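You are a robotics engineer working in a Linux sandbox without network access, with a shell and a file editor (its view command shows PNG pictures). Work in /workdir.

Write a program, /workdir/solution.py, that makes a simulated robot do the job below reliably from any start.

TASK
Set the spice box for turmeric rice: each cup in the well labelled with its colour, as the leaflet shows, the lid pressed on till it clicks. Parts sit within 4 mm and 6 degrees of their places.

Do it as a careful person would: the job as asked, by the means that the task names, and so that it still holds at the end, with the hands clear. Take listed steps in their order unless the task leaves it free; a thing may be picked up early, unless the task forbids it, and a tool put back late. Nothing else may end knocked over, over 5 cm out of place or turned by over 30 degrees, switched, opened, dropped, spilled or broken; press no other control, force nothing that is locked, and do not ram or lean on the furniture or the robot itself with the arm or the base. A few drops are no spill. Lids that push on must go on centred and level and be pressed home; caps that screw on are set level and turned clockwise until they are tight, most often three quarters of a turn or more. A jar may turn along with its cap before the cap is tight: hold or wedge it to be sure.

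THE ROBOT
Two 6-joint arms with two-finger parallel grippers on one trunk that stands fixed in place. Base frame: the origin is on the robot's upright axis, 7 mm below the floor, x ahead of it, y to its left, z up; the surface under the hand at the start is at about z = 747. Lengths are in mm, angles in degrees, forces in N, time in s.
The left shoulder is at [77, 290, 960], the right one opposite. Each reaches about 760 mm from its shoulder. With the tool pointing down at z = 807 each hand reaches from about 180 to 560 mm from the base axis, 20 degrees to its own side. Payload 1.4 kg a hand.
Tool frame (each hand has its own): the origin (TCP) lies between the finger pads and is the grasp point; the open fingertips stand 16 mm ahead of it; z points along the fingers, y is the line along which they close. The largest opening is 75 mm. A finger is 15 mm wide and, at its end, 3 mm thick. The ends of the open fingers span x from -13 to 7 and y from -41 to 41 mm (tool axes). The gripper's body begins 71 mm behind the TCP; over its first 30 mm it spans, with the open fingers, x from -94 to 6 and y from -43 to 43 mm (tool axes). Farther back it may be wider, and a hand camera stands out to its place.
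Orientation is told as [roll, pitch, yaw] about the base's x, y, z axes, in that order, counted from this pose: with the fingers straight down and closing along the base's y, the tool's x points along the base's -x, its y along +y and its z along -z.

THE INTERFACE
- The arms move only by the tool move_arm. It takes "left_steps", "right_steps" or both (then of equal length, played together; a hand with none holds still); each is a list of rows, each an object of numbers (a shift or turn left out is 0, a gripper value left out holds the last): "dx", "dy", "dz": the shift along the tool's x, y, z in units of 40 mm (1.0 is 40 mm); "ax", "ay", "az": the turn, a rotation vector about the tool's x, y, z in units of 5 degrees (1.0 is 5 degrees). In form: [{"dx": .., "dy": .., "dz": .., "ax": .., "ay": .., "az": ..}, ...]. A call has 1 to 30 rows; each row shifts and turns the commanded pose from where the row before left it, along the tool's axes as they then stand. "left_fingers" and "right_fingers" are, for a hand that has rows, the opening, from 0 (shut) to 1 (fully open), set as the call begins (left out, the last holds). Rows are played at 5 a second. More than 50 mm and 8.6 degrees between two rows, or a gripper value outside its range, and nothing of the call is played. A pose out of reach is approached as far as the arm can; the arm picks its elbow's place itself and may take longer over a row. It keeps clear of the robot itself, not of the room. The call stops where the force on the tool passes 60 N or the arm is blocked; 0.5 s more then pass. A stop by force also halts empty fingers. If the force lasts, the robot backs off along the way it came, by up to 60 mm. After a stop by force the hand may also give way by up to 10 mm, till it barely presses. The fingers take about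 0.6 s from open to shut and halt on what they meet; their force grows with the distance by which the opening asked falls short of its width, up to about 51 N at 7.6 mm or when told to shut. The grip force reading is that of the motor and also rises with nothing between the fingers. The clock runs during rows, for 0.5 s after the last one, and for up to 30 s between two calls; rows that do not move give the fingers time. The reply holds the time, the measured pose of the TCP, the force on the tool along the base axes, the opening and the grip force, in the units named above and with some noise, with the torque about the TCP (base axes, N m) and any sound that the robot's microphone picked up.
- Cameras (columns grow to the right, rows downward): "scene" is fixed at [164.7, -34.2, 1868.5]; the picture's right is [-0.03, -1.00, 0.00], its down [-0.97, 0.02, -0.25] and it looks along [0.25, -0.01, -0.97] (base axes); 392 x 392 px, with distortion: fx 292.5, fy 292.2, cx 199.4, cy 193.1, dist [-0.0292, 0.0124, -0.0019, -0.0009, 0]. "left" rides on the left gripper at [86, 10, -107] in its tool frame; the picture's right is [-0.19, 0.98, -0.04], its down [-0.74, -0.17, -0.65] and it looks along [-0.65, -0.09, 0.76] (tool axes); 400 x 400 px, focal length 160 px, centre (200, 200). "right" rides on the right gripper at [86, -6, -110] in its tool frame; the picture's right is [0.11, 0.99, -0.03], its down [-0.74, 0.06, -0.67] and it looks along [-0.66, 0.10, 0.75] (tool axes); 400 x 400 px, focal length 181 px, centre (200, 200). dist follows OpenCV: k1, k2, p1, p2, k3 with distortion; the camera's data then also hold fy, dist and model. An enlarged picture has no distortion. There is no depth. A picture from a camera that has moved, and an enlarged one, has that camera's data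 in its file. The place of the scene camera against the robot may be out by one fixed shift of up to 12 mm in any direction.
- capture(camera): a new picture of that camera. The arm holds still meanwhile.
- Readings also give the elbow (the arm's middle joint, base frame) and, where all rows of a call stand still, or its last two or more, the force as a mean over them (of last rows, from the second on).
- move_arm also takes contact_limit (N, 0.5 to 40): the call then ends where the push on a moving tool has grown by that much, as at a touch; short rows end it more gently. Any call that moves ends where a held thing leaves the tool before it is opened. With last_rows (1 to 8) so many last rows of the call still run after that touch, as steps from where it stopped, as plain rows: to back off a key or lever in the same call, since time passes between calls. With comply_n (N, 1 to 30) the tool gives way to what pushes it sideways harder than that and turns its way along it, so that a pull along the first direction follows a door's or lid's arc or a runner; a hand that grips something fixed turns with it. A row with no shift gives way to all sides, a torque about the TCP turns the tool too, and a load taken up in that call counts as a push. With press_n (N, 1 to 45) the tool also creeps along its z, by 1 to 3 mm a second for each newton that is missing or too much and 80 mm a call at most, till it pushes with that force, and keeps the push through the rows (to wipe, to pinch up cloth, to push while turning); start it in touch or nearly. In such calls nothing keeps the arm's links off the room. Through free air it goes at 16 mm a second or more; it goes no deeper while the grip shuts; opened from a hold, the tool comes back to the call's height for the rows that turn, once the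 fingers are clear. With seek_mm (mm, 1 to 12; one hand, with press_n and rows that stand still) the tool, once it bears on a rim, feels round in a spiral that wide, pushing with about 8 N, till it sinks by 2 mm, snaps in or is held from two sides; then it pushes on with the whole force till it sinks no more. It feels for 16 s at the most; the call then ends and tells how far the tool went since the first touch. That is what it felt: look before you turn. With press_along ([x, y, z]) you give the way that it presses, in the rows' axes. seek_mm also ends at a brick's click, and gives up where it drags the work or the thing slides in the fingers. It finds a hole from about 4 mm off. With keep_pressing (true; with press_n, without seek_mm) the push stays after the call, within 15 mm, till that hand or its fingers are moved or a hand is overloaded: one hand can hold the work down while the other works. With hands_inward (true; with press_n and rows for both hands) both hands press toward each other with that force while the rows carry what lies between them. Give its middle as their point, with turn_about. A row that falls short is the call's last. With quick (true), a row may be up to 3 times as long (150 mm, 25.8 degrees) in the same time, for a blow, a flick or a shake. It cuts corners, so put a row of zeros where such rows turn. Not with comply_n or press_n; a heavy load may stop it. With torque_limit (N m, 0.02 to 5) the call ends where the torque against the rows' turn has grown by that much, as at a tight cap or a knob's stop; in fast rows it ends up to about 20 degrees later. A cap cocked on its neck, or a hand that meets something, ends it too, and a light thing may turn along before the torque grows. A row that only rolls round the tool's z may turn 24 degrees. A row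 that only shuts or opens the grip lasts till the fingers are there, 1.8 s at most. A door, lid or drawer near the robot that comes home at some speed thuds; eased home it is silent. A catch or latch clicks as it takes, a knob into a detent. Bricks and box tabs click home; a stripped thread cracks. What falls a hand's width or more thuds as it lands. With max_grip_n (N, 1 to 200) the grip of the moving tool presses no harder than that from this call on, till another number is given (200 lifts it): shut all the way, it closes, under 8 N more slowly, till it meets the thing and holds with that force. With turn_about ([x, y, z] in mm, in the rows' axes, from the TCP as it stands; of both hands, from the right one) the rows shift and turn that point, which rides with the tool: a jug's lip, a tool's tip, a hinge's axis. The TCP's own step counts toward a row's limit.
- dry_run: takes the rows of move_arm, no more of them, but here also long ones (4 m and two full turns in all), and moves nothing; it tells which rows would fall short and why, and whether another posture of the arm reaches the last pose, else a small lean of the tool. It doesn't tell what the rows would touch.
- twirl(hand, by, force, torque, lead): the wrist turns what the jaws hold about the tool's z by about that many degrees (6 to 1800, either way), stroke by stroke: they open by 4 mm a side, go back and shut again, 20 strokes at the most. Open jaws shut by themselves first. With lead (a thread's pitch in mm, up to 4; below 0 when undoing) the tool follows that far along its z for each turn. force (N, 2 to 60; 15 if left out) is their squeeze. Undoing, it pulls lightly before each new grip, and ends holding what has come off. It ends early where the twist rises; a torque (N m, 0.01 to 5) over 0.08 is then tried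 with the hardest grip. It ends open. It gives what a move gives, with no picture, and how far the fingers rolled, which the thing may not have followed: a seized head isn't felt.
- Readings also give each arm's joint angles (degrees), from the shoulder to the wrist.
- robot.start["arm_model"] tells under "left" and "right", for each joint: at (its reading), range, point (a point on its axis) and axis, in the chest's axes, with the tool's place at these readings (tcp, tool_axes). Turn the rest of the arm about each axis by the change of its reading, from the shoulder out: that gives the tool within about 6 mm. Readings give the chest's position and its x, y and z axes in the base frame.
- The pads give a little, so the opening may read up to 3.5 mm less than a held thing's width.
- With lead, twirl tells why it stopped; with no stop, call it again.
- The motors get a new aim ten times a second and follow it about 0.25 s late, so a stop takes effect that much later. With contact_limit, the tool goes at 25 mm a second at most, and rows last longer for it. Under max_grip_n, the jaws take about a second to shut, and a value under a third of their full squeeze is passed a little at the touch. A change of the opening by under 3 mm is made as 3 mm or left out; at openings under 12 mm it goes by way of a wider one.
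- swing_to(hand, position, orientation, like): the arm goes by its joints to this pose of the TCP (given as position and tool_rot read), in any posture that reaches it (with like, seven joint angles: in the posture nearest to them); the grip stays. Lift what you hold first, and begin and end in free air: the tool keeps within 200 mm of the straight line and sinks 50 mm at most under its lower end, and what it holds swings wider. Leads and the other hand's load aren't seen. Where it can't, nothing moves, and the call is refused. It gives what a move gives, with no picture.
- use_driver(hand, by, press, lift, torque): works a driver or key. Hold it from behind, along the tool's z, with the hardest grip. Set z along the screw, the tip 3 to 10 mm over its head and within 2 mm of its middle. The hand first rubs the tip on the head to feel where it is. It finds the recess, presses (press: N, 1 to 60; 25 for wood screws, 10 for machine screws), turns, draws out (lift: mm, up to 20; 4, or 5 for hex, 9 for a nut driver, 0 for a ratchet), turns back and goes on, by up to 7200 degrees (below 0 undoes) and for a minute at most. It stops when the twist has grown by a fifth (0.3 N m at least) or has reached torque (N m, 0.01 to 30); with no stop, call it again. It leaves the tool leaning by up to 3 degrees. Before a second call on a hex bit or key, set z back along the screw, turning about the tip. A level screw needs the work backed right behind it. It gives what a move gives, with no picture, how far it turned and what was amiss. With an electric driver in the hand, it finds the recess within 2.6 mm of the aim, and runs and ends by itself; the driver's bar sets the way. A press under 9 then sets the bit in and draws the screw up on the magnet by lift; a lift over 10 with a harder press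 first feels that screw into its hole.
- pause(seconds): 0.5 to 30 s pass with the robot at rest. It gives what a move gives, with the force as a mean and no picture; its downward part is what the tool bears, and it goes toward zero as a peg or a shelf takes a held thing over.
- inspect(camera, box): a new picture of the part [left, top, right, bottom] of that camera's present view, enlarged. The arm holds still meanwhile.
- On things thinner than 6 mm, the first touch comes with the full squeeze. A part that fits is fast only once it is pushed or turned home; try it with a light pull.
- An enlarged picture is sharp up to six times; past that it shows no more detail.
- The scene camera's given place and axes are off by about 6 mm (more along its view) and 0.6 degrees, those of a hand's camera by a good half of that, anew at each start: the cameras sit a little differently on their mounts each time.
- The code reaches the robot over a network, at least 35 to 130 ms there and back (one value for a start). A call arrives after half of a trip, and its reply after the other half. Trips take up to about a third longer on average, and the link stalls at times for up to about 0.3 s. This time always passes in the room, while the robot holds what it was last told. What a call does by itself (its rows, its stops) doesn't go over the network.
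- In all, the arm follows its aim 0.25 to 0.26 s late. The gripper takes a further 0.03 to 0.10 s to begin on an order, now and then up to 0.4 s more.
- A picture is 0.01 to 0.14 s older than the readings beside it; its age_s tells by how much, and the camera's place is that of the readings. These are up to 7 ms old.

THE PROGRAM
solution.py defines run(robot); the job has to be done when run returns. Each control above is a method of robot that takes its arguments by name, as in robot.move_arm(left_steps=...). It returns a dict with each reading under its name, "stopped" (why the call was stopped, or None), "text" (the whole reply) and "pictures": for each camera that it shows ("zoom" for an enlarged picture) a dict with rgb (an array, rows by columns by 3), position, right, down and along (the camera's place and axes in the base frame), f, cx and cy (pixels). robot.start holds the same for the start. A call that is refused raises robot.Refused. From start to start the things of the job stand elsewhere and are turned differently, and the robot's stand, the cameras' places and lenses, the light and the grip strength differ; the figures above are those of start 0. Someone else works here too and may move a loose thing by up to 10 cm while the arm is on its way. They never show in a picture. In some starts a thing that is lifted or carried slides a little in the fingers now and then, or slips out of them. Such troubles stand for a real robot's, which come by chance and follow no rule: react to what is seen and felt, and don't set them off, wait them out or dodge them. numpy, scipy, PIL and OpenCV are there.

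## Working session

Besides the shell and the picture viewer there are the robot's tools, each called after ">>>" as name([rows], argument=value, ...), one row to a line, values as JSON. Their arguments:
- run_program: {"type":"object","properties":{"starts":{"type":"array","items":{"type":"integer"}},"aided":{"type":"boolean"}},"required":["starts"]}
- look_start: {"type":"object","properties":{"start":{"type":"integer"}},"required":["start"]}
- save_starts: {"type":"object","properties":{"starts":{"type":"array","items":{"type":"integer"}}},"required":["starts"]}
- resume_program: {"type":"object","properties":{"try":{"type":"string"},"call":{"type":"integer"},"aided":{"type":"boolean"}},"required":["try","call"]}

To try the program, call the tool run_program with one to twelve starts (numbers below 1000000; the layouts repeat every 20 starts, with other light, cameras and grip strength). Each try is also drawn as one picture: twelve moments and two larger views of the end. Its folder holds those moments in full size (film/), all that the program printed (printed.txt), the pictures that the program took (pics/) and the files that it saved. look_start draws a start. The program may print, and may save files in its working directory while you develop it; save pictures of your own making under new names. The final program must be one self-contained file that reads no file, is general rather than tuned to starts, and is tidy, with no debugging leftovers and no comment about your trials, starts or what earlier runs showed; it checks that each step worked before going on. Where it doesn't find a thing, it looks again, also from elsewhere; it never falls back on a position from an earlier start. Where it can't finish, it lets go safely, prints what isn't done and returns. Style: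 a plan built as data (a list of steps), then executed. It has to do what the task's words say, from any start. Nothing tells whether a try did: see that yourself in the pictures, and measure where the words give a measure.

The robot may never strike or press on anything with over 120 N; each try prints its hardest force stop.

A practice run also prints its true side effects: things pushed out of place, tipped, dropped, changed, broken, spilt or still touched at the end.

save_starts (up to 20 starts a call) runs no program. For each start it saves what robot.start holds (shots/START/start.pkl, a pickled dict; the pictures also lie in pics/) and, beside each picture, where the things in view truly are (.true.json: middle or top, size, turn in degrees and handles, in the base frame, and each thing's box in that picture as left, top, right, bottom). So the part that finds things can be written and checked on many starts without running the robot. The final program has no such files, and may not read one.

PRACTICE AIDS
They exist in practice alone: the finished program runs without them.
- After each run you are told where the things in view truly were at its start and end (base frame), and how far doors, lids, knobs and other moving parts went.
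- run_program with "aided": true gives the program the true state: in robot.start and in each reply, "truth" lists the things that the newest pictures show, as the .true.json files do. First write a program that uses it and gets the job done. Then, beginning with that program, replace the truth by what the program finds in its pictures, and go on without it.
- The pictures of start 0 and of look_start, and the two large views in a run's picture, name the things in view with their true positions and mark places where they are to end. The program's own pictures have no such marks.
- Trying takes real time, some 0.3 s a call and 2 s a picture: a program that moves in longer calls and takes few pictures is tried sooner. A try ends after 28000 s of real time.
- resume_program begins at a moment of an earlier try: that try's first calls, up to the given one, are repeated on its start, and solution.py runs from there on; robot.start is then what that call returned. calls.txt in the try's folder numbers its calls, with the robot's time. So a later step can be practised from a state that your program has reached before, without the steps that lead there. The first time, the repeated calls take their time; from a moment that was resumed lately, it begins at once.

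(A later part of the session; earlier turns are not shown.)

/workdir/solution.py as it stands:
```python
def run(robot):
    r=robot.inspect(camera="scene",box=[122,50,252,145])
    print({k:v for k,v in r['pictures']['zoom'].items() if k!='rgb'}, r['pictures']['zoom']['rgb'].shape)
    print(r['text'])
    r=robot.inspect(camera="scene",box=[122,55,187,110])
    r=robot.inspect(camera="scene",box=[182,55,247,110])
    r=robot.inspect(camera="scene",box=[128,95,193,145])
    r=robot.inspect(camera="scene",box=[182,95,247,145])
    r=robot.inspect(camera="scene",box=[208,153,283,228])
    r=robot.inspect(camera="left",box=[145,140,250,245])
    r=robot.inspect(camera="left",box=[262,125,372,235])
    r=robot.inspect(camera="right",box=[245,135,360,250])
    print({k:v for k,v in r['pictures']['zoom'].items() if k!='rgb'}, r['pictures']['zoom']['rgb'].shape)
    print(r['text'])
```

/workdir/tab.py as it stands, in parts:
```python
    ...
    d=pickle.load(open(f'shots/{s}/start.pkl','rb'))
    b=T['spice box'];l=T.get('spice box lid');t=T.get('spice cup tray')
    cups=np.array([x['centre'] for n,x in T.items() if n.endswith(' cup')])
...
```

```bash
cd /workdir; sed -i "s/t=T.get('spice cup tray')/t=T.get('spice cup tray',{'centre':[0,0],'size':[0]})/" tab.py; python3 tab.py; ls -R runs/002_start0; cat runs/002_start0/calls.txt
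cat > mont.py <<'E'
import sys
from PIL import Image, ImageDraw
out=sys.argv[1]; n=int(sys.argv[2]); sz=int(sys.argv[3]); fs=sys.argv[4:]
W=Image.new('RGB',(sz*n,sz*((len(fs)+n-1)//n)))
for i,f in enumerate(fs):
    im=Image.open(f).convert('RGB'); k=sz/max(im.size); im=im.resize((int(im.size[0]*k),int(im.size[1]*k)),Image.LANCZOS)
    ImageDraw.Draw(im).text((3,3),'/'.join([p for p in f.split('/') if p not in('runs','pics','shots')])[-44:],fill=(255,255,0))
    W.paste(im,((i%n)*sz,(i//n)*sz))
W.save(out)
E
python3 mont.py pics/m.png 3 600 runs/002_start0/pics/*zoom*.png
```

```text
0 box [470.0, 100.0, 774.0] 224.0 162.0 [747.0, 801.0] lid [512.0, 390.0] tray [474.0, -224.0] 258.0 n 7 cup [52.0, 52.0, 38.0] mind 66 leaf None
    R->box 573 L->box 456 L->lid 461 R->cups 312..519 L->cups 563..759 chest [-0.1, -0.1, 960.0] [302.8, 138.0, 974.5] [258.4, -469.6, 1000.8] {'napkin'}
    cam [ 164.7  -34.2 1868.5] 292.5 (392, 392, 3) radial 160.5 181.1 (400, 400, 3) False [60.0, 300.0, -40.9] [60.0, -300.0, -40.9]
1 box [456.0, 39.0, 773.0] 223.0 97.0 [746.0, 800.0] lid [560.0, 361.0] tray [494.0, -265.0] 248.0 n 7 cup [52.0, 52.0, 38.0] mind 64 leaf None
    R->box 521 L->box 474 L->lid 504 R->cups 337..540 L->cups 595..823 chest [-0.1, 0.1, 959.9] [271.6, 44.9, 974.2] [238.8, -494.4, 972.7] {'napkin'}
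    cam [  24.8  285.5 2157. ] 457.5 (392, 392, 3) radial 162.7 168.8 (400, 400, 3) False [60.0, 300.0, -40.9] [60.0, -300.0, -40.9]
2 box [435.0, 93.0, 761.0] 226.0 -62.0 [734.0, 788.0] lid [488.0, 387.0] tray [0, 0] 0 n 7 cup [53.0, 53.0, 38.0] mind 65 leaf None
    R->box 543 L->box 428 L->lid 437 R->cups 401..596 L->cups 563..766 chest [-0.0, -0.0, 960.0] [258.5, 84.9, 1007.6] [260.0, -465.0, 960.3] {'napkin'}
    cam [ 139.8 -393.4 2126. ] 515.7 (392, 392, 3) radial 179.8 182.2 (400, 400, 3) False [60.0, 300.0, -40.9] [60.0, -300.0, -40.9]
3 box [470.0, 71.0, 762.0] 216.0 -51.0 [736.0, 788.0] lid [569.0, 380.0] tray [528.0, -230.0] 264.0 n 7 cup [50.0, 50.0, 36.0] mind 66 leaf None
    R->box 553 L->box 470 L->lid 515 R->cups 380..554 L->cups 604..818 chest [0.1, 0.0, 959.8] [321.6, 89.7, 962.8] [252.6, -475.3, 997.2] {'napkin'}
    cam [ 245.8 -225.2 1842.2] 397.2 (392, 392, 3) radial 158.0 178.6 (400, 400, 3) False [60.0, 300.0, -40.9] [60.0, -300.0, -40.9]
4 box [416.0, 198.0, 768.0] 203.0 143.0 [743.0, 793.0] lid [382.0, 533.0] tray [0, 0] 0 n 7 cup [47.0, 47.0, 34.0] mind 65 leaf [770.0, 252.0, 876.0]
    R->box 612 L->box 370 L->lid 397 R->cups 448..638 L->cups 512..756 chest [-0.0, 0.0, 959.8] [351.9, 265.7, 968.8] [300.0, -397.4, 968.0] {'napkin'}
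    cam [ 142.9 -366.6 1738.4] 428.2 (392, 392, 3) radial 175.5 181.8 (400, 400, 3) False [60.0, 300.0, -40.9] [60.0, -300.0, -40.9]
5 box [466.0, 34.0, 758.0] 205.0 -38.0 [733.0, 783.0] lid [561.0, 341.0] tray [498.0, -273.0] 271.0 n 7 cup [48.0, 48.0, 34.0] mind 66 leaf None
    R->box 526 L->box 485 L->lid 503 R->cups 338..517 L->cups 608..851 chest [-0.1, -0.0, 960.0] [319.5, 96.9, 959.8] [300.9, -549.8, 960.0] {'napkin'}
    cam [  71.7 -113.9 2210. ] 514.0 (392, 392, 3) radial 193.1 156.1 (400, 400, 3) False [60.0, 300.0, -40.9] [60.0, -300.0, -40.9]
6 box [537.0, 84.0, 775.0] 212.0 176.0 [749.0, 801.0] lid [478.0, 439.0] tray [528.0, -239.0] 247.0 n 7 cup [50.0, 50.0, 36.0] mind 72 leaf None
    R->box 612 L->box 524 L->lid 441 R->cups 376..554 L->cups 618..815 chest [0.0, 0.1, 960.0] [312.9, 112.6, 975.5] [257.3, -470.4, 974.0] {'napkin'}
    cam [ 214.6   84.7 1914.1] 338.7 (392, 392, 3) radial 165.2 178.3 (400, 400, 3) False [60.0, 300.0, -40.9] [60.0, -300.0, -40.9]
7 box [498.0, 128.0, 764.0] 199.0 -9.0 [740.0, 788.0] lid [674.0, 389.0] tray [507.0, -183.0] 243.0 n 7 cup [46.0, 46.0, 33.0] mind 65 leaf None
    R->box 612 L->box 471 L->lid 620 R->cups 350..538 L->cups 555..778 chest [0.1, -0.0, 960.0] [255.7, 93.5, 1017.7] [348.1, -184.6, 965.1] {'napkin'}
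    cam [ 297.6  276.7 1772.8] 379.7 (392, 392, 3) radial 180.7 180.3 (400, 400, 3) False [60.0, 300.0, -40.9] [60.0, -300.0, -40.9]
8 box [625.0, 33.0, 766.0] 211.0 -119.0 [740.0, 792.0] lid [598.0, 344.0] tray [550.0, -260.0] 260.0 n 7 cup [49.0, 49.0, 35.0] mind 70 leaf None
    R->box 656 L->box 625 L->lid 540 R->cups 359..605 L->cups 652..824 chest [-0.1, 0.0, 959.9] [265.2, 59.9, 967.4] [242.3, -487.0, 966.2] {'napkin'}
    cam [ 249.2   -2.  1891.7] 341.8 (392, 392, 3) radial 191.9 184.0 (400, 400, 3) False [60.0, 300.0, -40.9] [60.0, -300.0, -40.9]
9 box [514.0, 54.0, 773.0] 210.0 -109.0 [748.0, 799.0] lid [595.0, 390.0] tray [561.0, -291.0] 255.0 n 7 cup [49.0, 49.0, 35.0] mind 72 leaf None
    R->box 576 L->box 516 L->lid 543 R->cups 413..594 L->cups 646..884 chest [0.1, 0.2, 960.0] [267.6, 57.3, 974.6] [231.5, -498.2, 973.6] {'napkin'}
    cam [ 184.9  663.1 1631.2] 356.7 (392, 392, 3) radial 186.7 184.0 (400, 400, 3) False [60.0, 300.0, -40.9] [60.0, -300.0, -40.9]
10 box [542.0, -22.0, 755.0] 204.0 -91.0 [730.0, 780.0] lid [576.0, 233.0] tray [483.0, -259.0] 248.0 n 7 cup [48.0, 48.0, 34.0] mind 65 leaf None
    R->box 556 L->box 580 L->lid 520 R->cups 329..524 L->cups 598..791 chest [0.0, -0.1, 960.0] [271.2, 34.5, 997.8] [326.6, -221.1, 955.1] {'napkin'}
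    cam [ 293.4  195.3 1747.8] 356.2 (392, 392, 3) radial 192.3 190.1 (400, 400, 3) False [60.0, 300.0, -40.9] [60.0, -300.0, -40.9]
11 box [445.0, 179.0, 775.0] 205.0 151.0 [750.0, 800.0] lid [414.0, 534.0] tray [0, 0] 0 n 7 cup [48.0, 48.0, 34.0] mind 76 leaf None
    R->box 615 L->box 404 L->lid 424 R->cups 433..621 L->cups 529..756 chest [-0.2, 0.1, 960.0] [311.7, 242.6, 1023.5] [285.4, -427.0, 973.1] {'napkin'}
    cam [ 191.9   30.  1912.8] 293.2 (392, 392, 3) radial 162.7 167.3 (400, 400, 3) False [60.0, 300.0, -40.9] [60.0, -300.0, -40.9]
12 box [445.0, 211.0, 756.0] 206.0 -164.0 [731.0, 781.0] lid [523.0, 515.0] tray [0, 0] 0 n 7 cup [48.0, 48.0, 35.0] mind 64 leaf None
    R->box 640 L->box 395 L->lid 510 R->cups 436..622 L->cups 460..659 chest [0.1, 0.1, 960.0] [286.8, 270.3, 957.0] [299.7, -403.1, 956.2] {'napkin'}
    cam [ 199.1   29.8 1866.3] 326.7 (392, 392, 3) radial 193.9 177.6 (400, 400, 3) False [60.0, 300.0, -40.9] [60.0, -300.0, -40.9]
13 box [580.0, 77.0, 758.0] 200.0 -13.0 [734.0, 783.0] lid [498.0, 384.0] tray [513.0, -208.0] 246.0 n 7 cup [47.0, 47.0, 34.0] mind 63 leaf None
    R->box 642 L->box 566 L->lid 446 R->cups 382..548 L->cups 557..770 chest [-0.0, -0.0, 960.1] [316.0, 105.1, 960.2] [350.7, -181.5, 959.8] {'napkin'}
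    cam [ 207.6  205.1 1764. ] 356.0 (392, 392, 3) radial 160.3 192.5 (400, 400, 3) False [60.0, 300.0, -40.9] [60.0, -300.0, -40.9]
14 box [518.0, 99.0, 760.0] 200.0 -10.0 [735.0, 784.0] lid [390.0, 417.0] tray [528.0, -201.0] 246.0 n 7 cup [47.0, 47.0, 34.0] mind 63 leaf None
    R->box 607 L->box 500 L->lid 350 R->cups 389..582 L->cups 571..792 chest [0.1, -0.0, 960.0] [259.1, 90.6, 1022.4] [372.8, -198.7, 960.9] {'napkin'}
    cam [ 235.5  157.7 1820.3] 349.1 (392, 392, 3) radial 160.1 187.1 (400, 400, 3) False [60.0, 300.0, -40.9] [60.0, -300.0, -40.9]
15 box [549.0, 51.0, 762.0] 201.0 -122.0 [737.0, 786.0] lid [590.0, 329.0] tray [524.0, -254.0] 276.0 n 7 cup [47.0, 47.0, 34.0] mind 62 leaf None
    R->box 602 L->box 549 L->lid 531 R->cups 370..551 L->cups 607..824 chest [-0.0, 0.0, 960.0] [265.8, 66.4, 1010.2] [246.6, -486.6, 961.6] {'napkin'}
    cam [ 207.8    9.  1849.5] 308.3 (392, 392, 3) radial 161.6 178.0 (400, 400, 3) False [60.0, 300.0, -40.9] [60.0, -300.0, -40.9]
16 box [537.0, 84.0, 758.0] 213.0 -93.0 [732.0, 784.0] lid [491.0, 465.0] tray [547.0, -236.0] 259.0 n 7 cup [50.0, 50.0, 36.0] mind 66 leaf None
    R->box 612 L->box 524 L->lid 462 R->cups 391..579 L->cups 599..823 chest [-0.1, -0.2, 959.9] [313.4, 115.9, 959.2] [253.6, -473.3, 958.0] {'napkin'}
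    cam [ 274.3 -640.3 1629.2] 495.6 (392, 392, 3) radial 192.1 188.1 (400, 400, 3) False [60.0, 300.0, -40.9] [60.0, -300.0, -40.9]
17 box [443.0, 38.0, 776.0] 230.0 82.0 [748.0, 804.0] lid [406.0, 377.0] tray [0, 0] 0 n 7 cup [54.0, 54.0, 39.0] mind 68 leaf None
    R->box 511 L->box 464 L->lid 354 R->cups 436..619 L->cups 631..840 chest [-0.2, -0.1, 960.0] [266.4, 62.8, 976.6] [241.3, -485.6, 975.1] {'napkin'}
    cam [ 112.  -121.8 2232.6] 441.0 (392, 392, 3) radial 161.0 185.3 (400, 400, 3) False [60.0, 300.0, -40.9] [60.0, -300.0, -40.9]
18 box [562.0, 14.0, 761.0] 211.0 -95.0 [735.0, 787.0] lid [634.0, 289.0] tray [492.0, -238.0] 250.0 n 7 cup [49.0, 49.0, 36.0] mind 68 leaf None
    R->box 592 L->box 578 L->lid 574 R->cups 336..520 L->cups 579..810 chest [0.2, 0.1, 960.0] [312.8, 118.3, 960.9] [359.0, -239.4, 960.7] {'napkin'}
    cam [ 315.7   94.7 1803.4] 416.8 (392, 392, 3) radial 166.8 182.7 (400, 400, 3) False [60.0, 300.0, -40.9] [60.0, -300.0, -40.9]
19 box [541.0, -41.0, 770.0] 226.0 -72.0 [743.0, 798.0] lid [609.0, 269.0] tray [468.0, -326.0] 241.0 n 7 cup [53.0, 53.0, 38.0] mind 66 leaf None
    R->box 546 L->box 590 L->lid 550 R->cups 312..506 L->cups 645..839 chest [0.0, -0.2, 959.9] [270.1, 44.5, 970.1] [226.9, -503.8, 991.9] {'napkin'}
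    cam [ 218.4 -124.6 1842.9] 341.3 (392, 392, 3) radial 182.8 167.7 (400, 400, 3) False [60.0, 300.0, -40.9] [60.0, -300.0, -40.9]
runs/002_start0:
calls.txt
film
film.png
pics
printed.txt
solution.py

runs/002_start0/film:
00_0s.png
01_0s.png
02_0s.png
03_0s.png
04_0s.png
05_0s.png
06_1s.png
07_1s.png
08_1s.png
09_1s.png
10_1s.png
11_1s.png

runs/002_start0/pics:
000_left.json
000_left.png
000_right.json
000_right.png
000_scene.json
000_scene.png
001_zoom.json
001_zoom.png
002_zoom.json
002_zoom.png
003_zoom.json
003_zoom.png
004_zoom.json
004_zoom.png
005_zoom.json
005_zoom.png
006_zoom.json
006_zoom.png
007_zoom.json
007_zoom.png
008_zoom.json
008_zoom.png
009_zoom.json
009_zoom.png
1 0.1 s inspect
2 0.1 s inspect
3 0.2 s inspect
4 0.3 s inspect
5 0.4 s inspect
6 0.5 s inspect
7 0.6 s inspect
8 0.6 s inspect
9 0.7 s inspect
```

View /workdir/pics/m.png

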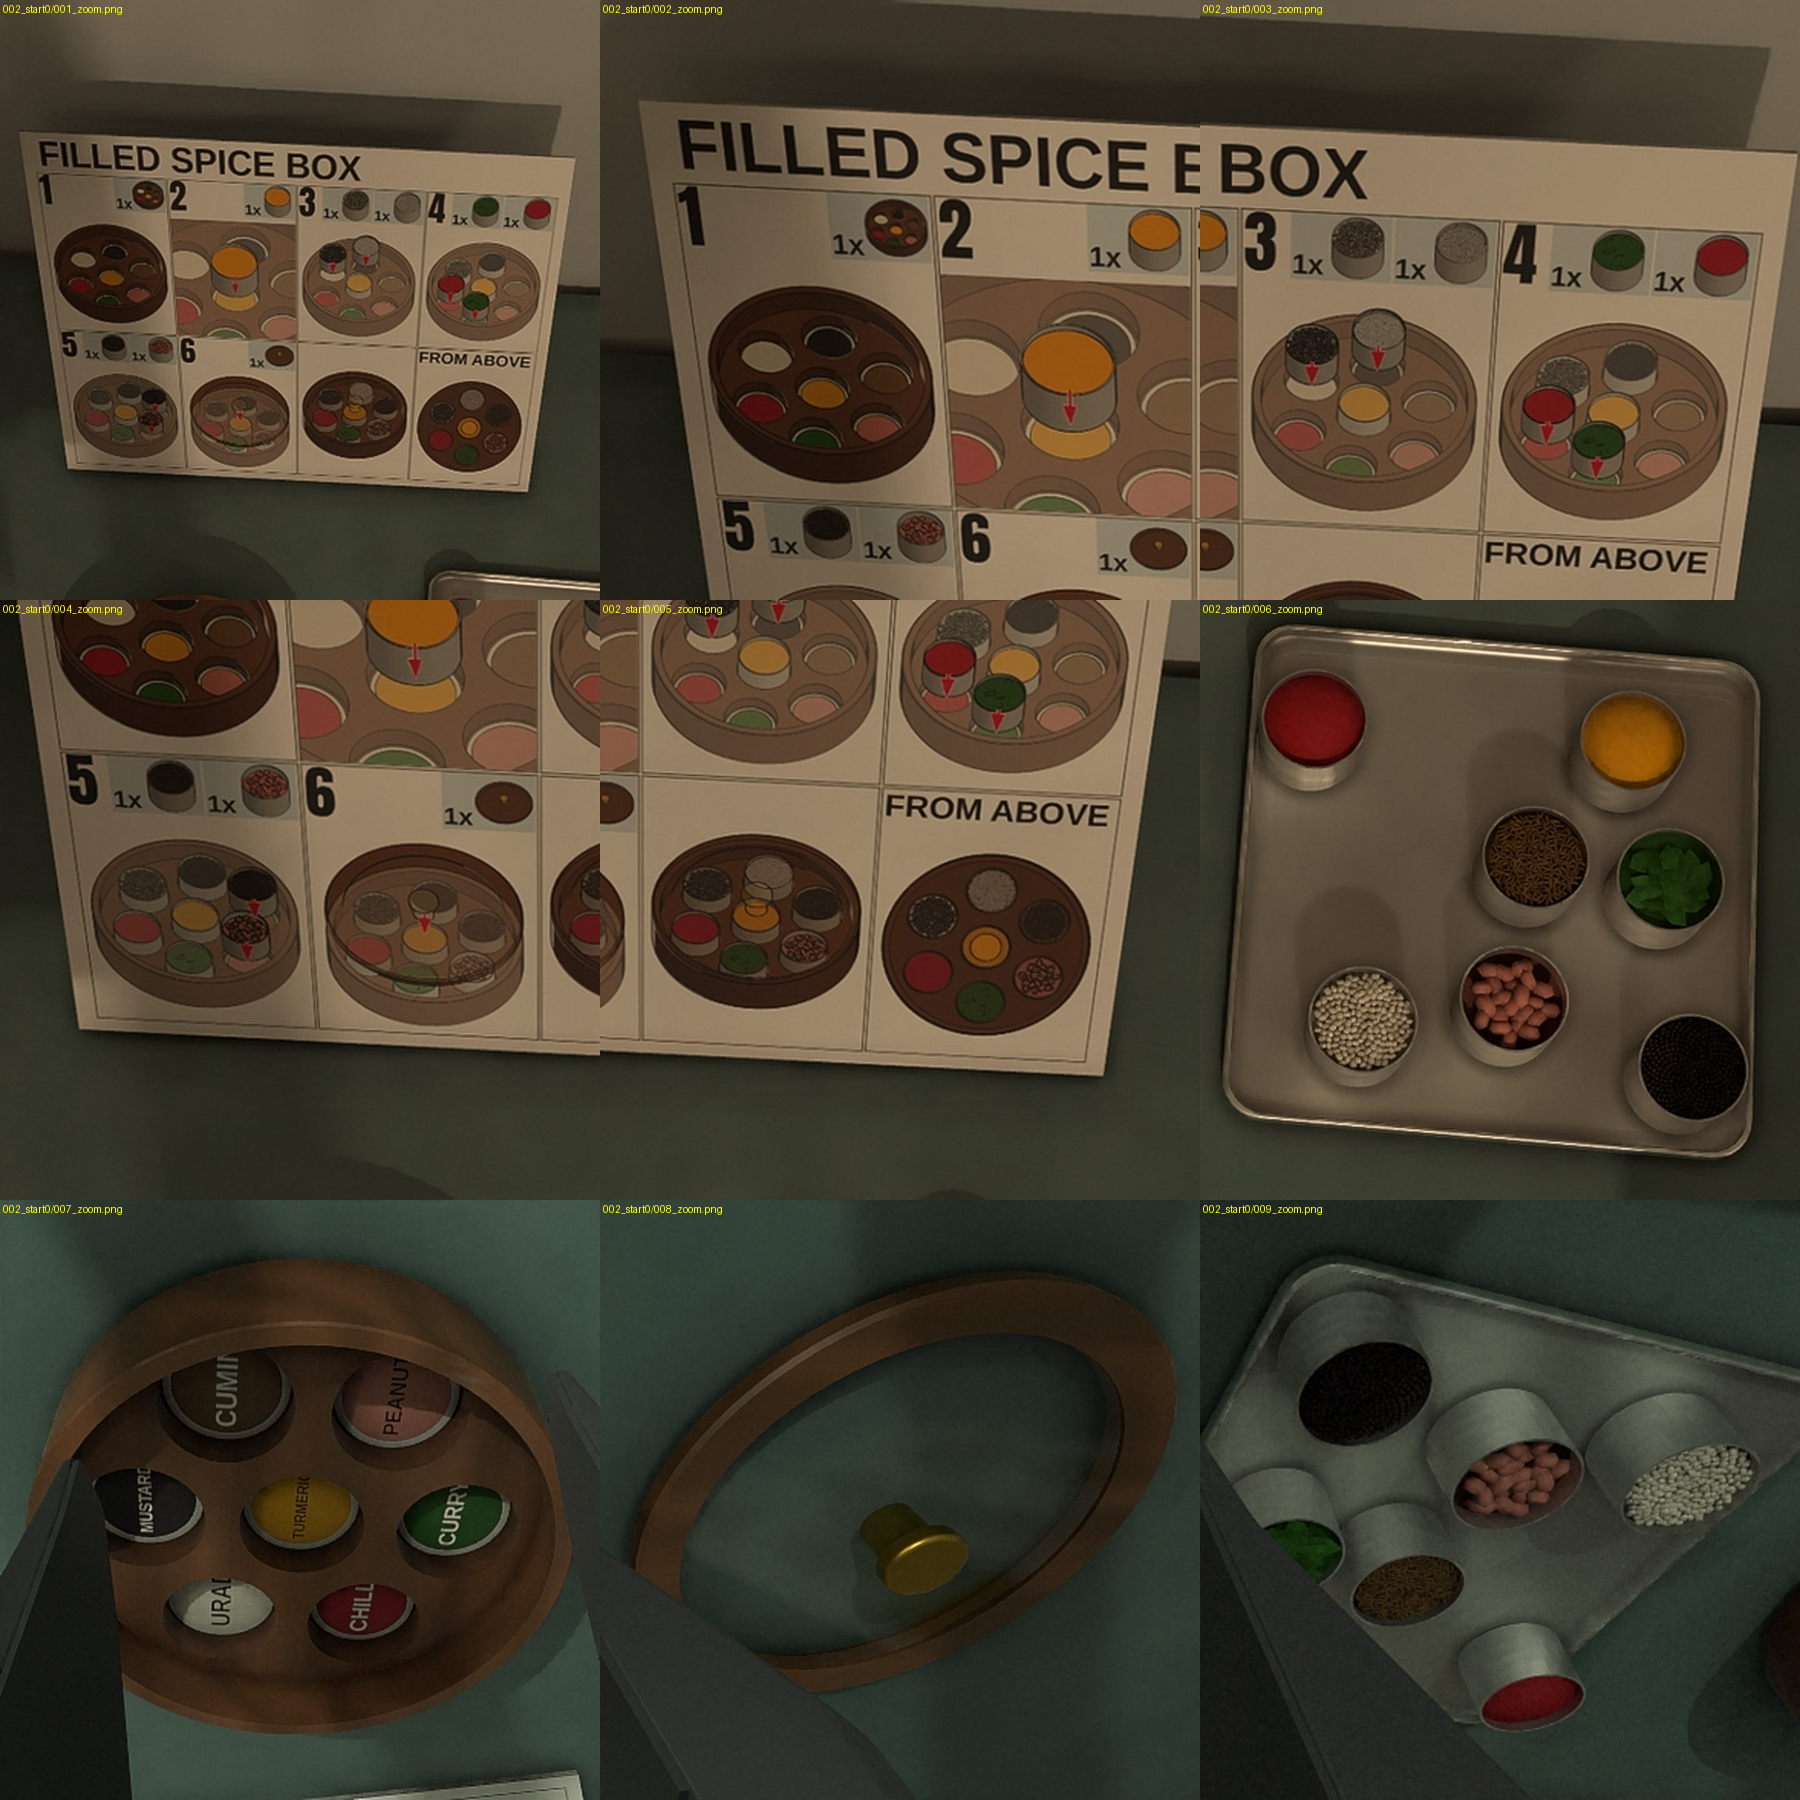

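```bash
cd /workdir; mkdir -p dev; cat > dev/base.py <<'E'
import time, pickle
import numpy as np, cv2
from scipy.spatial.transform import Rotation as Rot
DOWN=np.diag([-1.,1.,-1.])
def R_of(rpy): return Rot.from_euler('xyz',rpy,degrees=True).as_matrix()@DOWN
def rpy_of(R): return Rot.from_matrix(R@DOWN).as_euler('xyz',degrees=True)
def pose(r,h): return np.array(r[h+'_position'],float),R_of(r[h+'_tool_rot'])
def rows(p0,R0,p1,R1,step=30,astep=6,n=None):
    rv=Rot.from_matrix(R0.T@R1).as_rotvec()
    if n is None: n=int(max(1,np.ceil(np.linalg.norm(p1-p0)/step),np.ceil(np.degrees(np.linalg.norm(rv))/astep)))
    out=[];R=R0
    for i in range(n):
        d=R.T@(p1-p0)/n/40; a=np.degrees(rv)/n/5
        out.append(dict(dx=d[0],dy=d[1],dz=d[2],ax=a[0],ay=a[1],az=a[2]))
        R=R@Rot.from_rotvec(rv/n).as_matrix()
    return [{k:float(v) for k,v in o.items()} for o in out]
def proj(c,P):
    d=np.asarray(P,float)-c['position']
    z=d@c['along']; x=d@c['right']/z; y=d@c['down']/z
    if 'dist' in c:
        k1,k2,p1,p2,k3=c['dist']; r2=x*x+y*y; g=1+k1*r2+k2*r2*r2+k3*r2**3
        x,y=x*g+2*p1*x*y+p2*(r2+2*x*x),y*g+p1*(r2+2*y*y)+2*p2*x*y
    return np.stack([c['cx']+c['f']*x,c['cy']+c.get('fy',c['f'])*y],-1)
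def zoom(robot,name,c,P,rad):
    u=proj(c,P); s=c['f']*rad/((np.asarray(P)-c['position'])@c['along'])
    W=392 if name=='scene' else 400
    s=min(s,W/2-1); u=np.clip(u,s,W-s)
    return robot.inspect(camera=name,box=[int(u[0]-s),int(u[1]-s),int(u[0]+s),int(u[1]+s)])
class A:
    def __init__(s,robot):
        s.robot=robot; s.r=robot.start; s.cmd={h:pose(s.r,h) for h in('left','right')}
    def go(s,h,p,rpy,fingers=None,step=30,astep=6,n=None,verbose=True,hold=0,**kw):
        p=np.array(p,float);R=R_of(rpy)
        rw=rows(*s.cmd[h],p,R,step,astep,n)+[{'dx':0.}]*hold
        t=time.time()
        while rw:
            a={h+'_steps':rw[:30]}; rw=rw[30:]
            if fingers is not None: a[h+'_fingers']=fingers
            s.r=s.robot.move_arm(**a,**kw)
        s.cmd[h]=(p,R)
        if verbose: print('t %.1f'%s.r['time'],h,'cmd',p.round(1),np.round(rpy,1),'err',(pose(s.r,h)[0]-p).round(1),(np.array(s.r[h+'_tool_rot'])-rpy).round(1),'F',s.r[h+'_contact_force'],'w',s.r[h+'_width'],'q',s.r[h+'_joint angles'],s.r['stopped'],'real %.1f'%(time.time()-t))
        return s.r
def truth(r):
    t=r['truth']; t=t['things'] if isinstance(t,dict) else t
    return {x['name']:x for x in t}
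E
cat > dev/e1.py <<'E'
def run(robot):
    a=A(robot); T=truth(robot.start)
    r=a.go('left',[300,450,1000],[0,-20,30])
    print(r['text']); print(r.keys(), type(r['pictures']), list(r['pictures'].keys()))
    sc=robot.start['pictures']['scene']
    zoom(robot,'scene',sc,T['spice box']['centre'],135)
    # look at the right gripper with the left camera
    a.go('right',[400,-60,930],[0,0,0])
    a.go('left',[380,100,950],[0,-30,-90])
    c=robot.capture(camera='left')['pictures']['left']
    zoom(robot,'left',c,[420,-60,980],110)
    c2=robot.capture(camera='right')['pictures']['right']
    zoom(robot,'right',c2,[400,-60,930],55)
    a.go('right',[400,-60,930],[0,0,90])
    zoom(robot,'left',c,[400,-60,980],110)
    zoom(robot,'left',c,[400,-60,940],60)
    a.go('right',[400,-60,930],[0,0,90],fingers=0)
    zoom(robot,'left',c,[400,-60,940],60)
    c2=robot.capture(camera='right')['pictures']['right']
    zoom(robot,'right',c2,[400,-60,930],30)
    a.go('left',[300,450,1000],[0,-20,30])
    a.go('right',[470,-100,880],[0,-35,25],fingers=1)
    for d in [0,0,1,1,1,1,1,1,-1,-1,-1,-1,-1,-1,-1,-1]:
        a.go('right',a.cmd['right'][0]+[0,d,0],[0,-35,25])
    for d in [2,2,2,2,-2,-2,-2,-2]:
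        a.go('right',a.cmd['right'][0]+[d,0,0],[0,-35,25])
    for d in [3,3,3,3,-3,-3,-3,-3]:
        a.go('right',a.cmd['right'][0]+[0,0,d],[0,-35,25])
    print(robot.dry_run(right_steps=rows(*a.cmd['right'],np.array([600,100,800.]),R_of([0,-35,35]),n=10)))
E
cat dev/base.py dev/e1.py > solution.py
```

```text
(no output)
```

>>> run_program(starts=[0], aided=true)

```text
start 0: the program ran to its end; ended at 51 s after 50 calls; force stops 0; side effects: none; picture: runs/003_start0/film.png
truly, at the start (base frame, mm): spice box middle [470.0, 100.0, 774.0], turned 162.0 degrees; turmeric cup middle [536.0, -291.0, 770.0], turned -16.0 degrees; mustard seed cup middle [372.0, -305.0, 770.0], turned -117.0 degrees; urad dal cup middle [399.0, -150.0, 770.0], turned 58.0 degrees; chilli powder cup middle [552.0, -134.0, 770.0], turned -146.0 degrees; curry leaf cup middle [465.0, -303.0, 770.0], turned 169.0 degrees; peanut cup middle [408.0, -223.0, 770.0], turned 163.0 degrees; cumin cup middle [478.0, -238.0, 770.0], turned 161.0 degrees; spice box lid middle [512.0, 390.0, 771.0], turned 80.0 degrees; napkin middle [453.0, -525.0, 770.0], its own corners [[456.0, -507.0, 748.0], [431.0, -623.0, 755.0], [466.0, -644.0, 748.0], [543.0, -418.0, 748.0]], 30% lying open; spice cup tray middle [474.0, -224.0, 753.0], turned -97.0 degrees
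truly, at the end (base frame, mm): spice box middle [470.0, 100.0, 774.0], turned 162.0 degrees; turmeric cup middle [536.0, -291.0, 770.0], turned -16.0 degrees; mustard seed cup middle [372.0, -305.0, 770.0], turned -117.0 degrees; urad dal cup middle [399.0, -150.0, 770.0], turned 58.0 degrees; chilli powder cup middle [552.0, -134.0, 770.0], turned -146.0 degrees; curry leaf cup middle [465.0, -303.0, 770.0], turned 169.0 degrees; peanut cup middle [408.0, -223.0, 770.0], turned 163.0 degrees; cumin cup middle [478.0, -238.0, 770.0], turned 161.0 degrees; spice box lid middle [512.0, 390.0, 771.0], turned 80.0 degrees; spice cup tray middle [474.0, -224.0, 753.0], turned -97.0 degrees; spice box leaflet middle [804.0, -2.0, 880.0], turned -95.0 degrees; napkin middle [453.0, -525.0, 770.0], its own corners [[456.0, -507.0, 748.0], [431.0, -623.0, 755.0], [466.0, -644.0, 748.0], [543.0, -418.0, 748.0]], 30% lying open
5, 0.7] w 74.8 q [25.8, 22.3, 0.0, 104.4, 18.1, 90.5, 0.7] None real 0.6
{'stopped': None, 'text': 'right hand would fall short: row 9, 10 (row 9: the arm is stretched; short by 19.0 mm and 1.0 degrees; no clear posture reaches the last pose from here; it does with the tool turned by [17.0, -25.0, 0.0] degrees about the base axes)', 'right hand would fall short': 'row 9, 10 (row 9: the arm is stretched; short by 19.0 mm and 1.0 degrees; no clear posture reaches the last pose from here; it does with the tool turned by [17.0, -25.0, 0.0] degrees about the base axes)', 'truth': [{'name': 'spice box', 'centre': [470.0, 100.0, 774.0], 'size': [224.0, 224.0, 54.0], 'yaw': 162.0, 'tilt': 0, 'foot_top_z': [747.0, 801.0]}, {'name': 'turmeric cup', 'centre': [536.0, -291.0, 770.0], 'size': [52.0, 52.0, 38.0], 'yaw': -16.0, 'tilt': 0, 'foot_top_z': [751.0, 788.0]},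 {'name': 'mustard seed cup', 'centre': [372.0, -305.0, 770.0], 'size': [52.0, 52.0, 38.0], 'yaw': -117.0, 'tilt': 0, 'foot_top_z': [751.0, 788.0]}, {'name': 'urad dal cup', 'centre': [399.0, -150.0, 770.0], 'size': [52.0, 52.0, 38.0], 'yaw': 58.0, 'tilt': 0, 'foot_top_z': [751.0, 788.0]}, {'name': 'chilli powder cup', 'centre': [552.0, -134.0, 770.0], 'size': [52.0, 52.0, 38.0], 'yaw': -146.0, 'tilt': 0, 'foot_top_z': [751.0, 788.0]}, {'name': 'curry leaf cup', 'centre': [465.0, -303.0, 770.0], 'size': [52.0, 52.0, 38.0], 'yaw': 169.0, 'tilt': 0, 'foot_top_z': [751.0, 788.0]}, {'name': 'peanut cup', 'centre': [408.0, -223.0, 770.0], 'size': [52.0, 52.0, 38.0], 'yaw': 163.0, 'tilt': 0, 'foot_top_z': [751.0, 788.0]}, {'name': 'cumin cup', 'centre': [478.0, -238.0, 770.0], 'size': [52.0, 52.0, 38.0], 'yaw': 161.0, 'tilt': 0, 'foot_top_z': [751.0, 788.0]}, {'name': 'spice box lid', 'centre': [512.0, 390.0, 771.0], 'size': [224.0, 224.0, 47.0], 'yaw': 80.0, 'tilt': 0, 'foot_top_z': [747.0, 794.0]}, {'name': 'spice cup tray', 'centre': [474.0, -224.0, 753.0], 'size': [258.0, 258.0, 11.0], 'yaw': -97.0, 'tilt': 0, 'foot_top_z': [747.0, 758.0]}, {'name': 'spice box leaflet', 'centre': [804.0, -2.0, 880.0], 'size': [420.0, 193.0, 265.0], 'yaw': -95.0, 'tilt': 0, 'foot_top_z': [747.0, 1012.0]}, {'name': 'napkin', 'centre': [453.0, -525.0, 770.0], 'corners': [[410.0, -454.0, 748.0], [385.0, -594.0, 752.0], [539.0, -592.0, 764.0], [543.0, -418.0, 748.0]], 'top_z': 817.0, 'own_corners': [[456.0, -507.0, 748.0], [431.0, -623.0, 755.0], [466.0, -644.0, 748.0], [543.0, -418.0, 748.0]], 'lies_open': 0.3}], 'pictures': {}}
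```

```bash
cd /workdir; head -n -1 runs/003_start0/printed.txt | cut -c1-700 | sed 's/ q \[/ [/'; ls runs/003_start0/pics | grep png | tr '\n' ' '; python3 mont.py pics/m.png 3 600 $(ls runs/003_start0/pics/*.png | tail -n +4 | head -9)
```

```text
t 2.8 left cmd [ 300.  450. 1000.] [  0 -20  30] err [ 0.3 -2.4 -1.1] [ 0.4  0.3 -0.2] F [-3.6, -2.7, -3.9] w 75.1 [-31.5, -6.4, 0.0, 106.1, 60.6, 89.8, -1.6] None real 1.6
time: 2.8
left_position: [300.3, 447.6, 998.9]
left_tool_rot: [0.4, -19.7, 29.8]
left_contact_force: [-3.6, -2.7, -3.9]
left_wrist_torque: [0.05, 0.02, 0.03]
left_width: 75.1
left_grip_force: 0.1
left_joint angles: [-31.5, -6.4, 0.0, 106.1, 60.6, 89.8, -1.6]
left_elbow: [51.8, 294.9, 1222.2]
right_position: [258.4, -469.6, 1000.9]
right_tool_rot: [-0.9, 0.0, -0.4]
right_contact_force: [0.1, 0.1, 1.0]
right_wrist_torque: [0.04, 0.04, -0.01]
right_width: 75.1
right_grip_force: 0.2
right_joint angles: [-34.6, 4.9, 0.0, 94.7, 79.9, 90.7, -34.3]
right_elbow: [94.9, -324.0, 1223.2]
left joints allow a turn about the tool's z of: [120.0, -120.0]
chest position: [-0.1, -0.1, 960.0]
chest axes: [[1.0, 0.0, 0.0], [0.0, 1.0, 0.0], [0.0, 0.0, 1.0]]
dict_keys(['stopped', 'text', 'time', 'left_position', 'left_tool_rot', 'left_contact_force', 'left_wrist_torque', 'left_width', 'left_grip_force', 'left_joint angles', 'left_elbow', 'right_position', 'right_tool_rot', 'right_contact_force', 'right_wrist_torque', 'right_width', 'right_grip_force', 'right_joint angles', 'right_elbow', "left joints allow a turn about the tool's z of", 'chest position', 'chest axes', 'truth', 'pictures']) <class 'dict'> []
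t 6.5 right cmd [400. -60. 930.] [0 0 0] err [-3.  -1.8  1.2] [0.4 0.  0.1] F [-9.7, -7.3, -3.7] w 75.1 [31.9, 42.0, 0.0, 58.2, 79.6, 89.7, 31.8] None real 2.0
t 11.3 left cmd [380. 100. 950.] [  0 -30 -90] err [-1.1  2.6 -0.7] [-0.1  0.2  0.7] F [-4.0, 2.4, -1.1] w 75.1 [25.7, 14.2, 0.0, 96.1, 55.5, 63.6, -60.3] None real 2.6
t 15.3 right cmd [400. -60. 930.] [ 0  0 90] err [ 0.7 -1.4 -1.9] [ 0.6  0.2 -0.4] F [-3.4, -3.3, -1.6] w 75.1 [39.6, 40.9, 0.0, 60.8, 78.8, 89.8, -50.0] None real 2.0
t 16.8 right cmd [400. -60. 930.] [ 0  0 90] err [-0.2 -1.6 -0.3] [ 0.3  0.2 -0.1] F [-2.5, -0.8, -0.6] w 0.0 [39.7, 40.4, 0.0, 61.4, 78.6, 90.0, -50.1] None real 0.7
t 21.9 left cmd [ 300.  450. 1000.] [  0 -20  30] err [ 0.  -2.1 -2.3] [ 0.  -0.1 -0.8] F [0.8, 0.5, -0.1] w 75.1 [-31.8, -6.8, 0.0, 106.8, 59.9, 89.1, -2.4] None real 2.4
t 25.2 right cmd [ 470. -100.  880.] [  0 -35  25] err [-1.   2.3 -1.5] [0.2 0.5 0.5] F [-1.2, -0.9, -1.5] w 74.8 [26.3, 23.4, 0.0, 103.9, 18.1, 90.3, 0.7] None real 1.8
t 26.0 right cmd [ 470. -100.  880.] [  0 -35  25] err [-0.7  1.3 -1.8] [0.3 0.5 0.3] F [1.9, 0.4, -0.2] w 74.8 [26.2, 23.4, 0.0, 103.9, 18.1, 90.2, 0.8] None real 0.4
t 26.8 right cmd [ 470. -100.  880.] [  0 -35  25] err [-0.7  1.3 -1.8] [0.3 0.5 0.3] F [3.4, 2.0, -0.1] w 74.8 [26.2, 23.4, 0.0, 103.9, 18.1, 90.2, 0.8] None real 0.4
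t 27.6 right cmd [470. -99. 880.] [  0 -35  25] err [-0.6  0.8 -1.7] [0.3 0.4 0.2] F [1.0, 0.5, 0.5] w 74.8 [26.3, 23.5, 0.0, 103.9, 18.0, 90.4, 0.9] None real 0.4
t 28.4 right cmd [470. -98. 880.] [  0 -35  25] err [-0.8  0.1 -1.7] [0.3 0.4 0.2] F [1.6, 0.8, 0.1] w 74.8 [26.3, 23.5, 0.0, 103.9, 18.0, 90.4, 1.0] None real 0.5
t 29.2 right cmd [470. -97. 880.] [  0 -35  25] err [-1.  -0.3 -1.7] [0.3 0.4 0.1] F [0.6, 1.0, -0.1] w 74.8 [26.4, 23.4, 0.0, 103.9, 18.0, 90.5, 1.1] None real 0.4
t 30.0 right cmd [470. -96. 880.] [  0 -35  25] err [-1.1 -1.1 -1.9] [0.3 0.4 0.1] F [1.4, -0.9, 0.5] w 74.8 [26.5, 23.5, 0.0, 103.9, 18.0, 90.5, 1.2] None real 0.4
t 30.8 right cmd [470. -95. 880.] [  0 -35  25] err [-1.7 -1.2 -1.6] [0.2 0.4 0.1] F [1.4, 0.6, -0.4] w 74.8 [26.7, 23.4, 0.0, 103.9, 18.0, 90.7, 1.3] None real 0.4
t 31.6 right cmd [470. -94. 880.] [  0 -35  25] err [-2.  -1.7 -1.6] [0.2 0.4 0. ] F [-0.5, -0.2, -1.1] w 74.8 [26.7, 23.4, 0.0, 103.9, 18.0, 90.7, 1.4] None real 0.4
t 32.3 right cmd [470. -95. 880.] [  0 -35  25] err [-1.9 -0.8 -1.6] [0.2 0.4 0. ] F [0.2, 0.1, -0.6] w 74.8 [26.7, 23.4, 0.0, 103.9, 18.0, 90.7, 1.4] None real 0.4
t 33.1 right cmd [470. -96. 880.] [  0 -35  25] err [-1.7 -0.2 -1.6] [0.2 0.4 0. ] F [0.6, 0.0, 0.3] w 74.8 [26.7, 23.4, 0.0, 103.9, 18.0, 90.7, 1.4] None real 0.4
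t 33.9 right cmd [470. -97. 880.] [  0 -35  25] err [-1.3  0.1 -1.4] [ 0.2  0.4 -0.1] F [2.5, 1.6, -0.1] w 74.8 [26.6, 23.4, 0.0, 103.9, 18.0, 90.7, 1.4] None real 0.5
t 34.7 right cmd [470. -98. 880.] [  0 -35  25] err [-1.   0.7 -1.4] [ 0.2  0.4 -0.2] F [2.4, 0.7, -0.3] w 74.8 [26.5, 23.4, 0.0, 103.9, 18.0, 90.7, 1.4] None real 0.4
t 35.5 right cmd [470. -99. 880.] [  0 -35  25] err [-1.   0.4 -1.8] [ 0.2  0.4 -0.2] F [1.7, 1.5, 0.4] w 74.8 [26.3, 23.4, 0.0, 104.0, 18.0, 90.7, 1.3] None real 0.4
t 36.3 right cmd [ 470. -100.  880.] [  0 -35  25] err [-0.8  0.1 -2.4] [ 0.1  0.5 -0.2] F [2.5, 2.3, 0.3] w 74.8 [26.2, 23.4, 0.0, 104.2, 17.9, 90.7, 1.1] None real 0.4
t 37.1 right cmd [ 470. -101.  880.] [  0 -35  25] err [-0.5  0.3 -1.9] [ 0.1  0.4 -0.2] F [0.7, 2.2, -3.6] w 74.8 [26.1, 23.3, 0.0, 104.2, 17.9, 90.6, 1.1] None real 0.4
t 37.9 right cmd [ 470. -102.  880.] [  0 -35  25] err [-0.5  0.7 -1.8] [ 0.1  0.4 -0.2] F [-4.5, -0.8, -1.0] w 74.8 [26.0, 23.2, 0.0, 104.3, 17.9, 90.6, 1.0] None real 0.4
t 38.6 right cmd [ 472. -102.  880.] [  0 -35  25] err [-2.4  0.1 -1.9] [ 0.   0.4 -0.2] F [-2.5, -0.4, -0.5] w 74.8 [25.9, 23.2, 0.0, 104.3, 17.9, 90.6, 0.9] None real 0.4
t 39.4 right cmd [ 474. -102.  880.] [  0 -35  25] err [-2.  -0.5  0.2] [ 0.   0.1 -0.2] F [-2.4, -0.8, 0.1] w 74.8 [25.7, 23.2, 0.0, 104.0, 18.0, 90.5, 0.8] None real 0.6
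t 40.2 right cmd [ 476. -102.  880.] [  0 -35  25] err [-1.4  0.6  1. ] [ 0.  -0.1 -0.2] F [-3.5, -1.2, 0.2] w 74.8 [25.7, 23.6, 0.0, 103.3, 18.0, 90.5, 0.8] None real 0.4
t 41.0 right cmd [ 478. -102.  880.] [  0 -35  25] err [-1.4  1.1  0.9] [ 0.  -0.2 -0.2] F [-1.5, 0.0, -0.3] w 74.8 [25.6, 23.9, 0.0, 102.9, 18.0, 90.5, 0.7] None real 0.4
t 41.8 right cmd [ 476. -102.  880.] [  0 -35  25] err [0.3 1.5 1. ] [ 0.  -0.2 -0.2] F [0.9, 0.2, -0.3] w 74.8 [25.7, 23.9, 0.0, 102.9, 18.0, 90.5, 0.7] None real 0.4
t 42.6 right cmd [ 474. -102.  880.] [  0 -35  25] err [ 0.2  0.9 -0.7] [ 0.   0.1 -0.1] F [3.3, 1.7, -1.0] w 74.8 [25.8, 23.8, 0.0, 103.3, 18.0, 90.5, 0.7] None real 0.4
t 43.4 right cmd [ 472. -102.  880.] [  0 -35  25] err [ 0.4  0.3 -1.1] [ 0.   0.2 -0.1] F [0.8, 0.0, -0.5] w 74.8 [25.8, 23.5, 0.0, 103.8, 17.9, 90.5, 0.7] None real 0.4
t 44.1 right cmd [ 470. -102.  880.] [  0 -35  25] err [ 0.  -0.6 -1.8] [ 0.   0.3 -0.1] F [5.0, 2.0, -0.1] w 74.8 [25.8, 23.1, 0.0, 104.5, 17.7, 90.5, 0.7] None real 0.4
t 44.9 right cmd [ 470. -102.  883.] [  0 -35  25] err [-0.3 -0.8 -3.4] [ 0.   0.3 -0.1] F [0.9, 0.9, -0.6] w 74.8 [25.8, 22.9, 0.0, 104.5, 17.9, 90.5, 0.7] None real 0.7
t 45.7 right cmd [ 470. -102.  886.] [  0 -35  25] err [-1.1 -2.1 -3.4] [ 0.   0.5 -0.1] F [-6.0, -2.6, -2.6] w 74.8 [25.7, 22.5, 0.0, 104.2, 18.8, 90.5, 0.7] None real 0.4
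t 46.5 right cmd [ 470. -102.  889.] [  0 -35  25] err [-1.8 -1.1 -3. ] [0.  0.4 0. ] F [3.0, 1.2, -1.0] w 74.8 [25.8, 22.2, 0.0, 103.9, 19.3, 90.5, 0.7] None real 0.5
t 47.3 right cmd [ 470. -102.  892.] [  0 -35  25] err [-1.3 -1.4 -3.4] [ 0.   0.4 -0.1] F [-6.1, -2.7, -2.0] w 74.8 [25.8, 22.0, 0.0, 103.5, 19.9, 90.5, 0.7] None real 0.5
t 48.1 right cmd [ 470. -102.  889.] [  0 -35  25] err [-0.6 -1.1  0.3] [ 0.   0.2 -0.1] F [-0.4, -0.5, -0.3] w 74.8 [25.8, 22.0, 0.0, 103.4, 19.8, 90.5, 0.7] None real 0.4
t 48.9 right cmd [ 470. -102.  886.] [  0 -35  25] err [-0.1 -0.6  2.7] [ 0.  -0.1 -0.1] F [0.2, 0.3, 1.5] w 74.8 [25.8, 22.0, 0.0, 103.7, 19.3, 90.5, 0.7] None real 0.4
t 49.7 right cmd [ 470. -102.  883.] [  0 -35  25] err [ 0.2 -0.2  4.8] [ 0.  -0.4  0. ] F [5.1, 1.8, 0.4] w 74.8 [25.9, 22.0, 0.0, 104.0, 18.6, 90.5, 0.7] None real 0.4
t 50.5 right cmd [ 470. -102.  880.] [  0 -35  25] err [ 0.  -0.6  4.4] [ 0.  -0.2 -0.1] F [0.1, 0.5, 0.7] w 74.8 [25.8, 22.3, 0.0, 104.4, 18.1, 90.5, 0.7] None real 0.6
000_left.png 000_right.png 000_scene.png 002_zoom.png 006_left.png 007_zoom.png 008_right.png 010_zoom.png 012_zoom.png 013_zoom.png 016_zoom.png 017_right.png 018_zoom.png 
```

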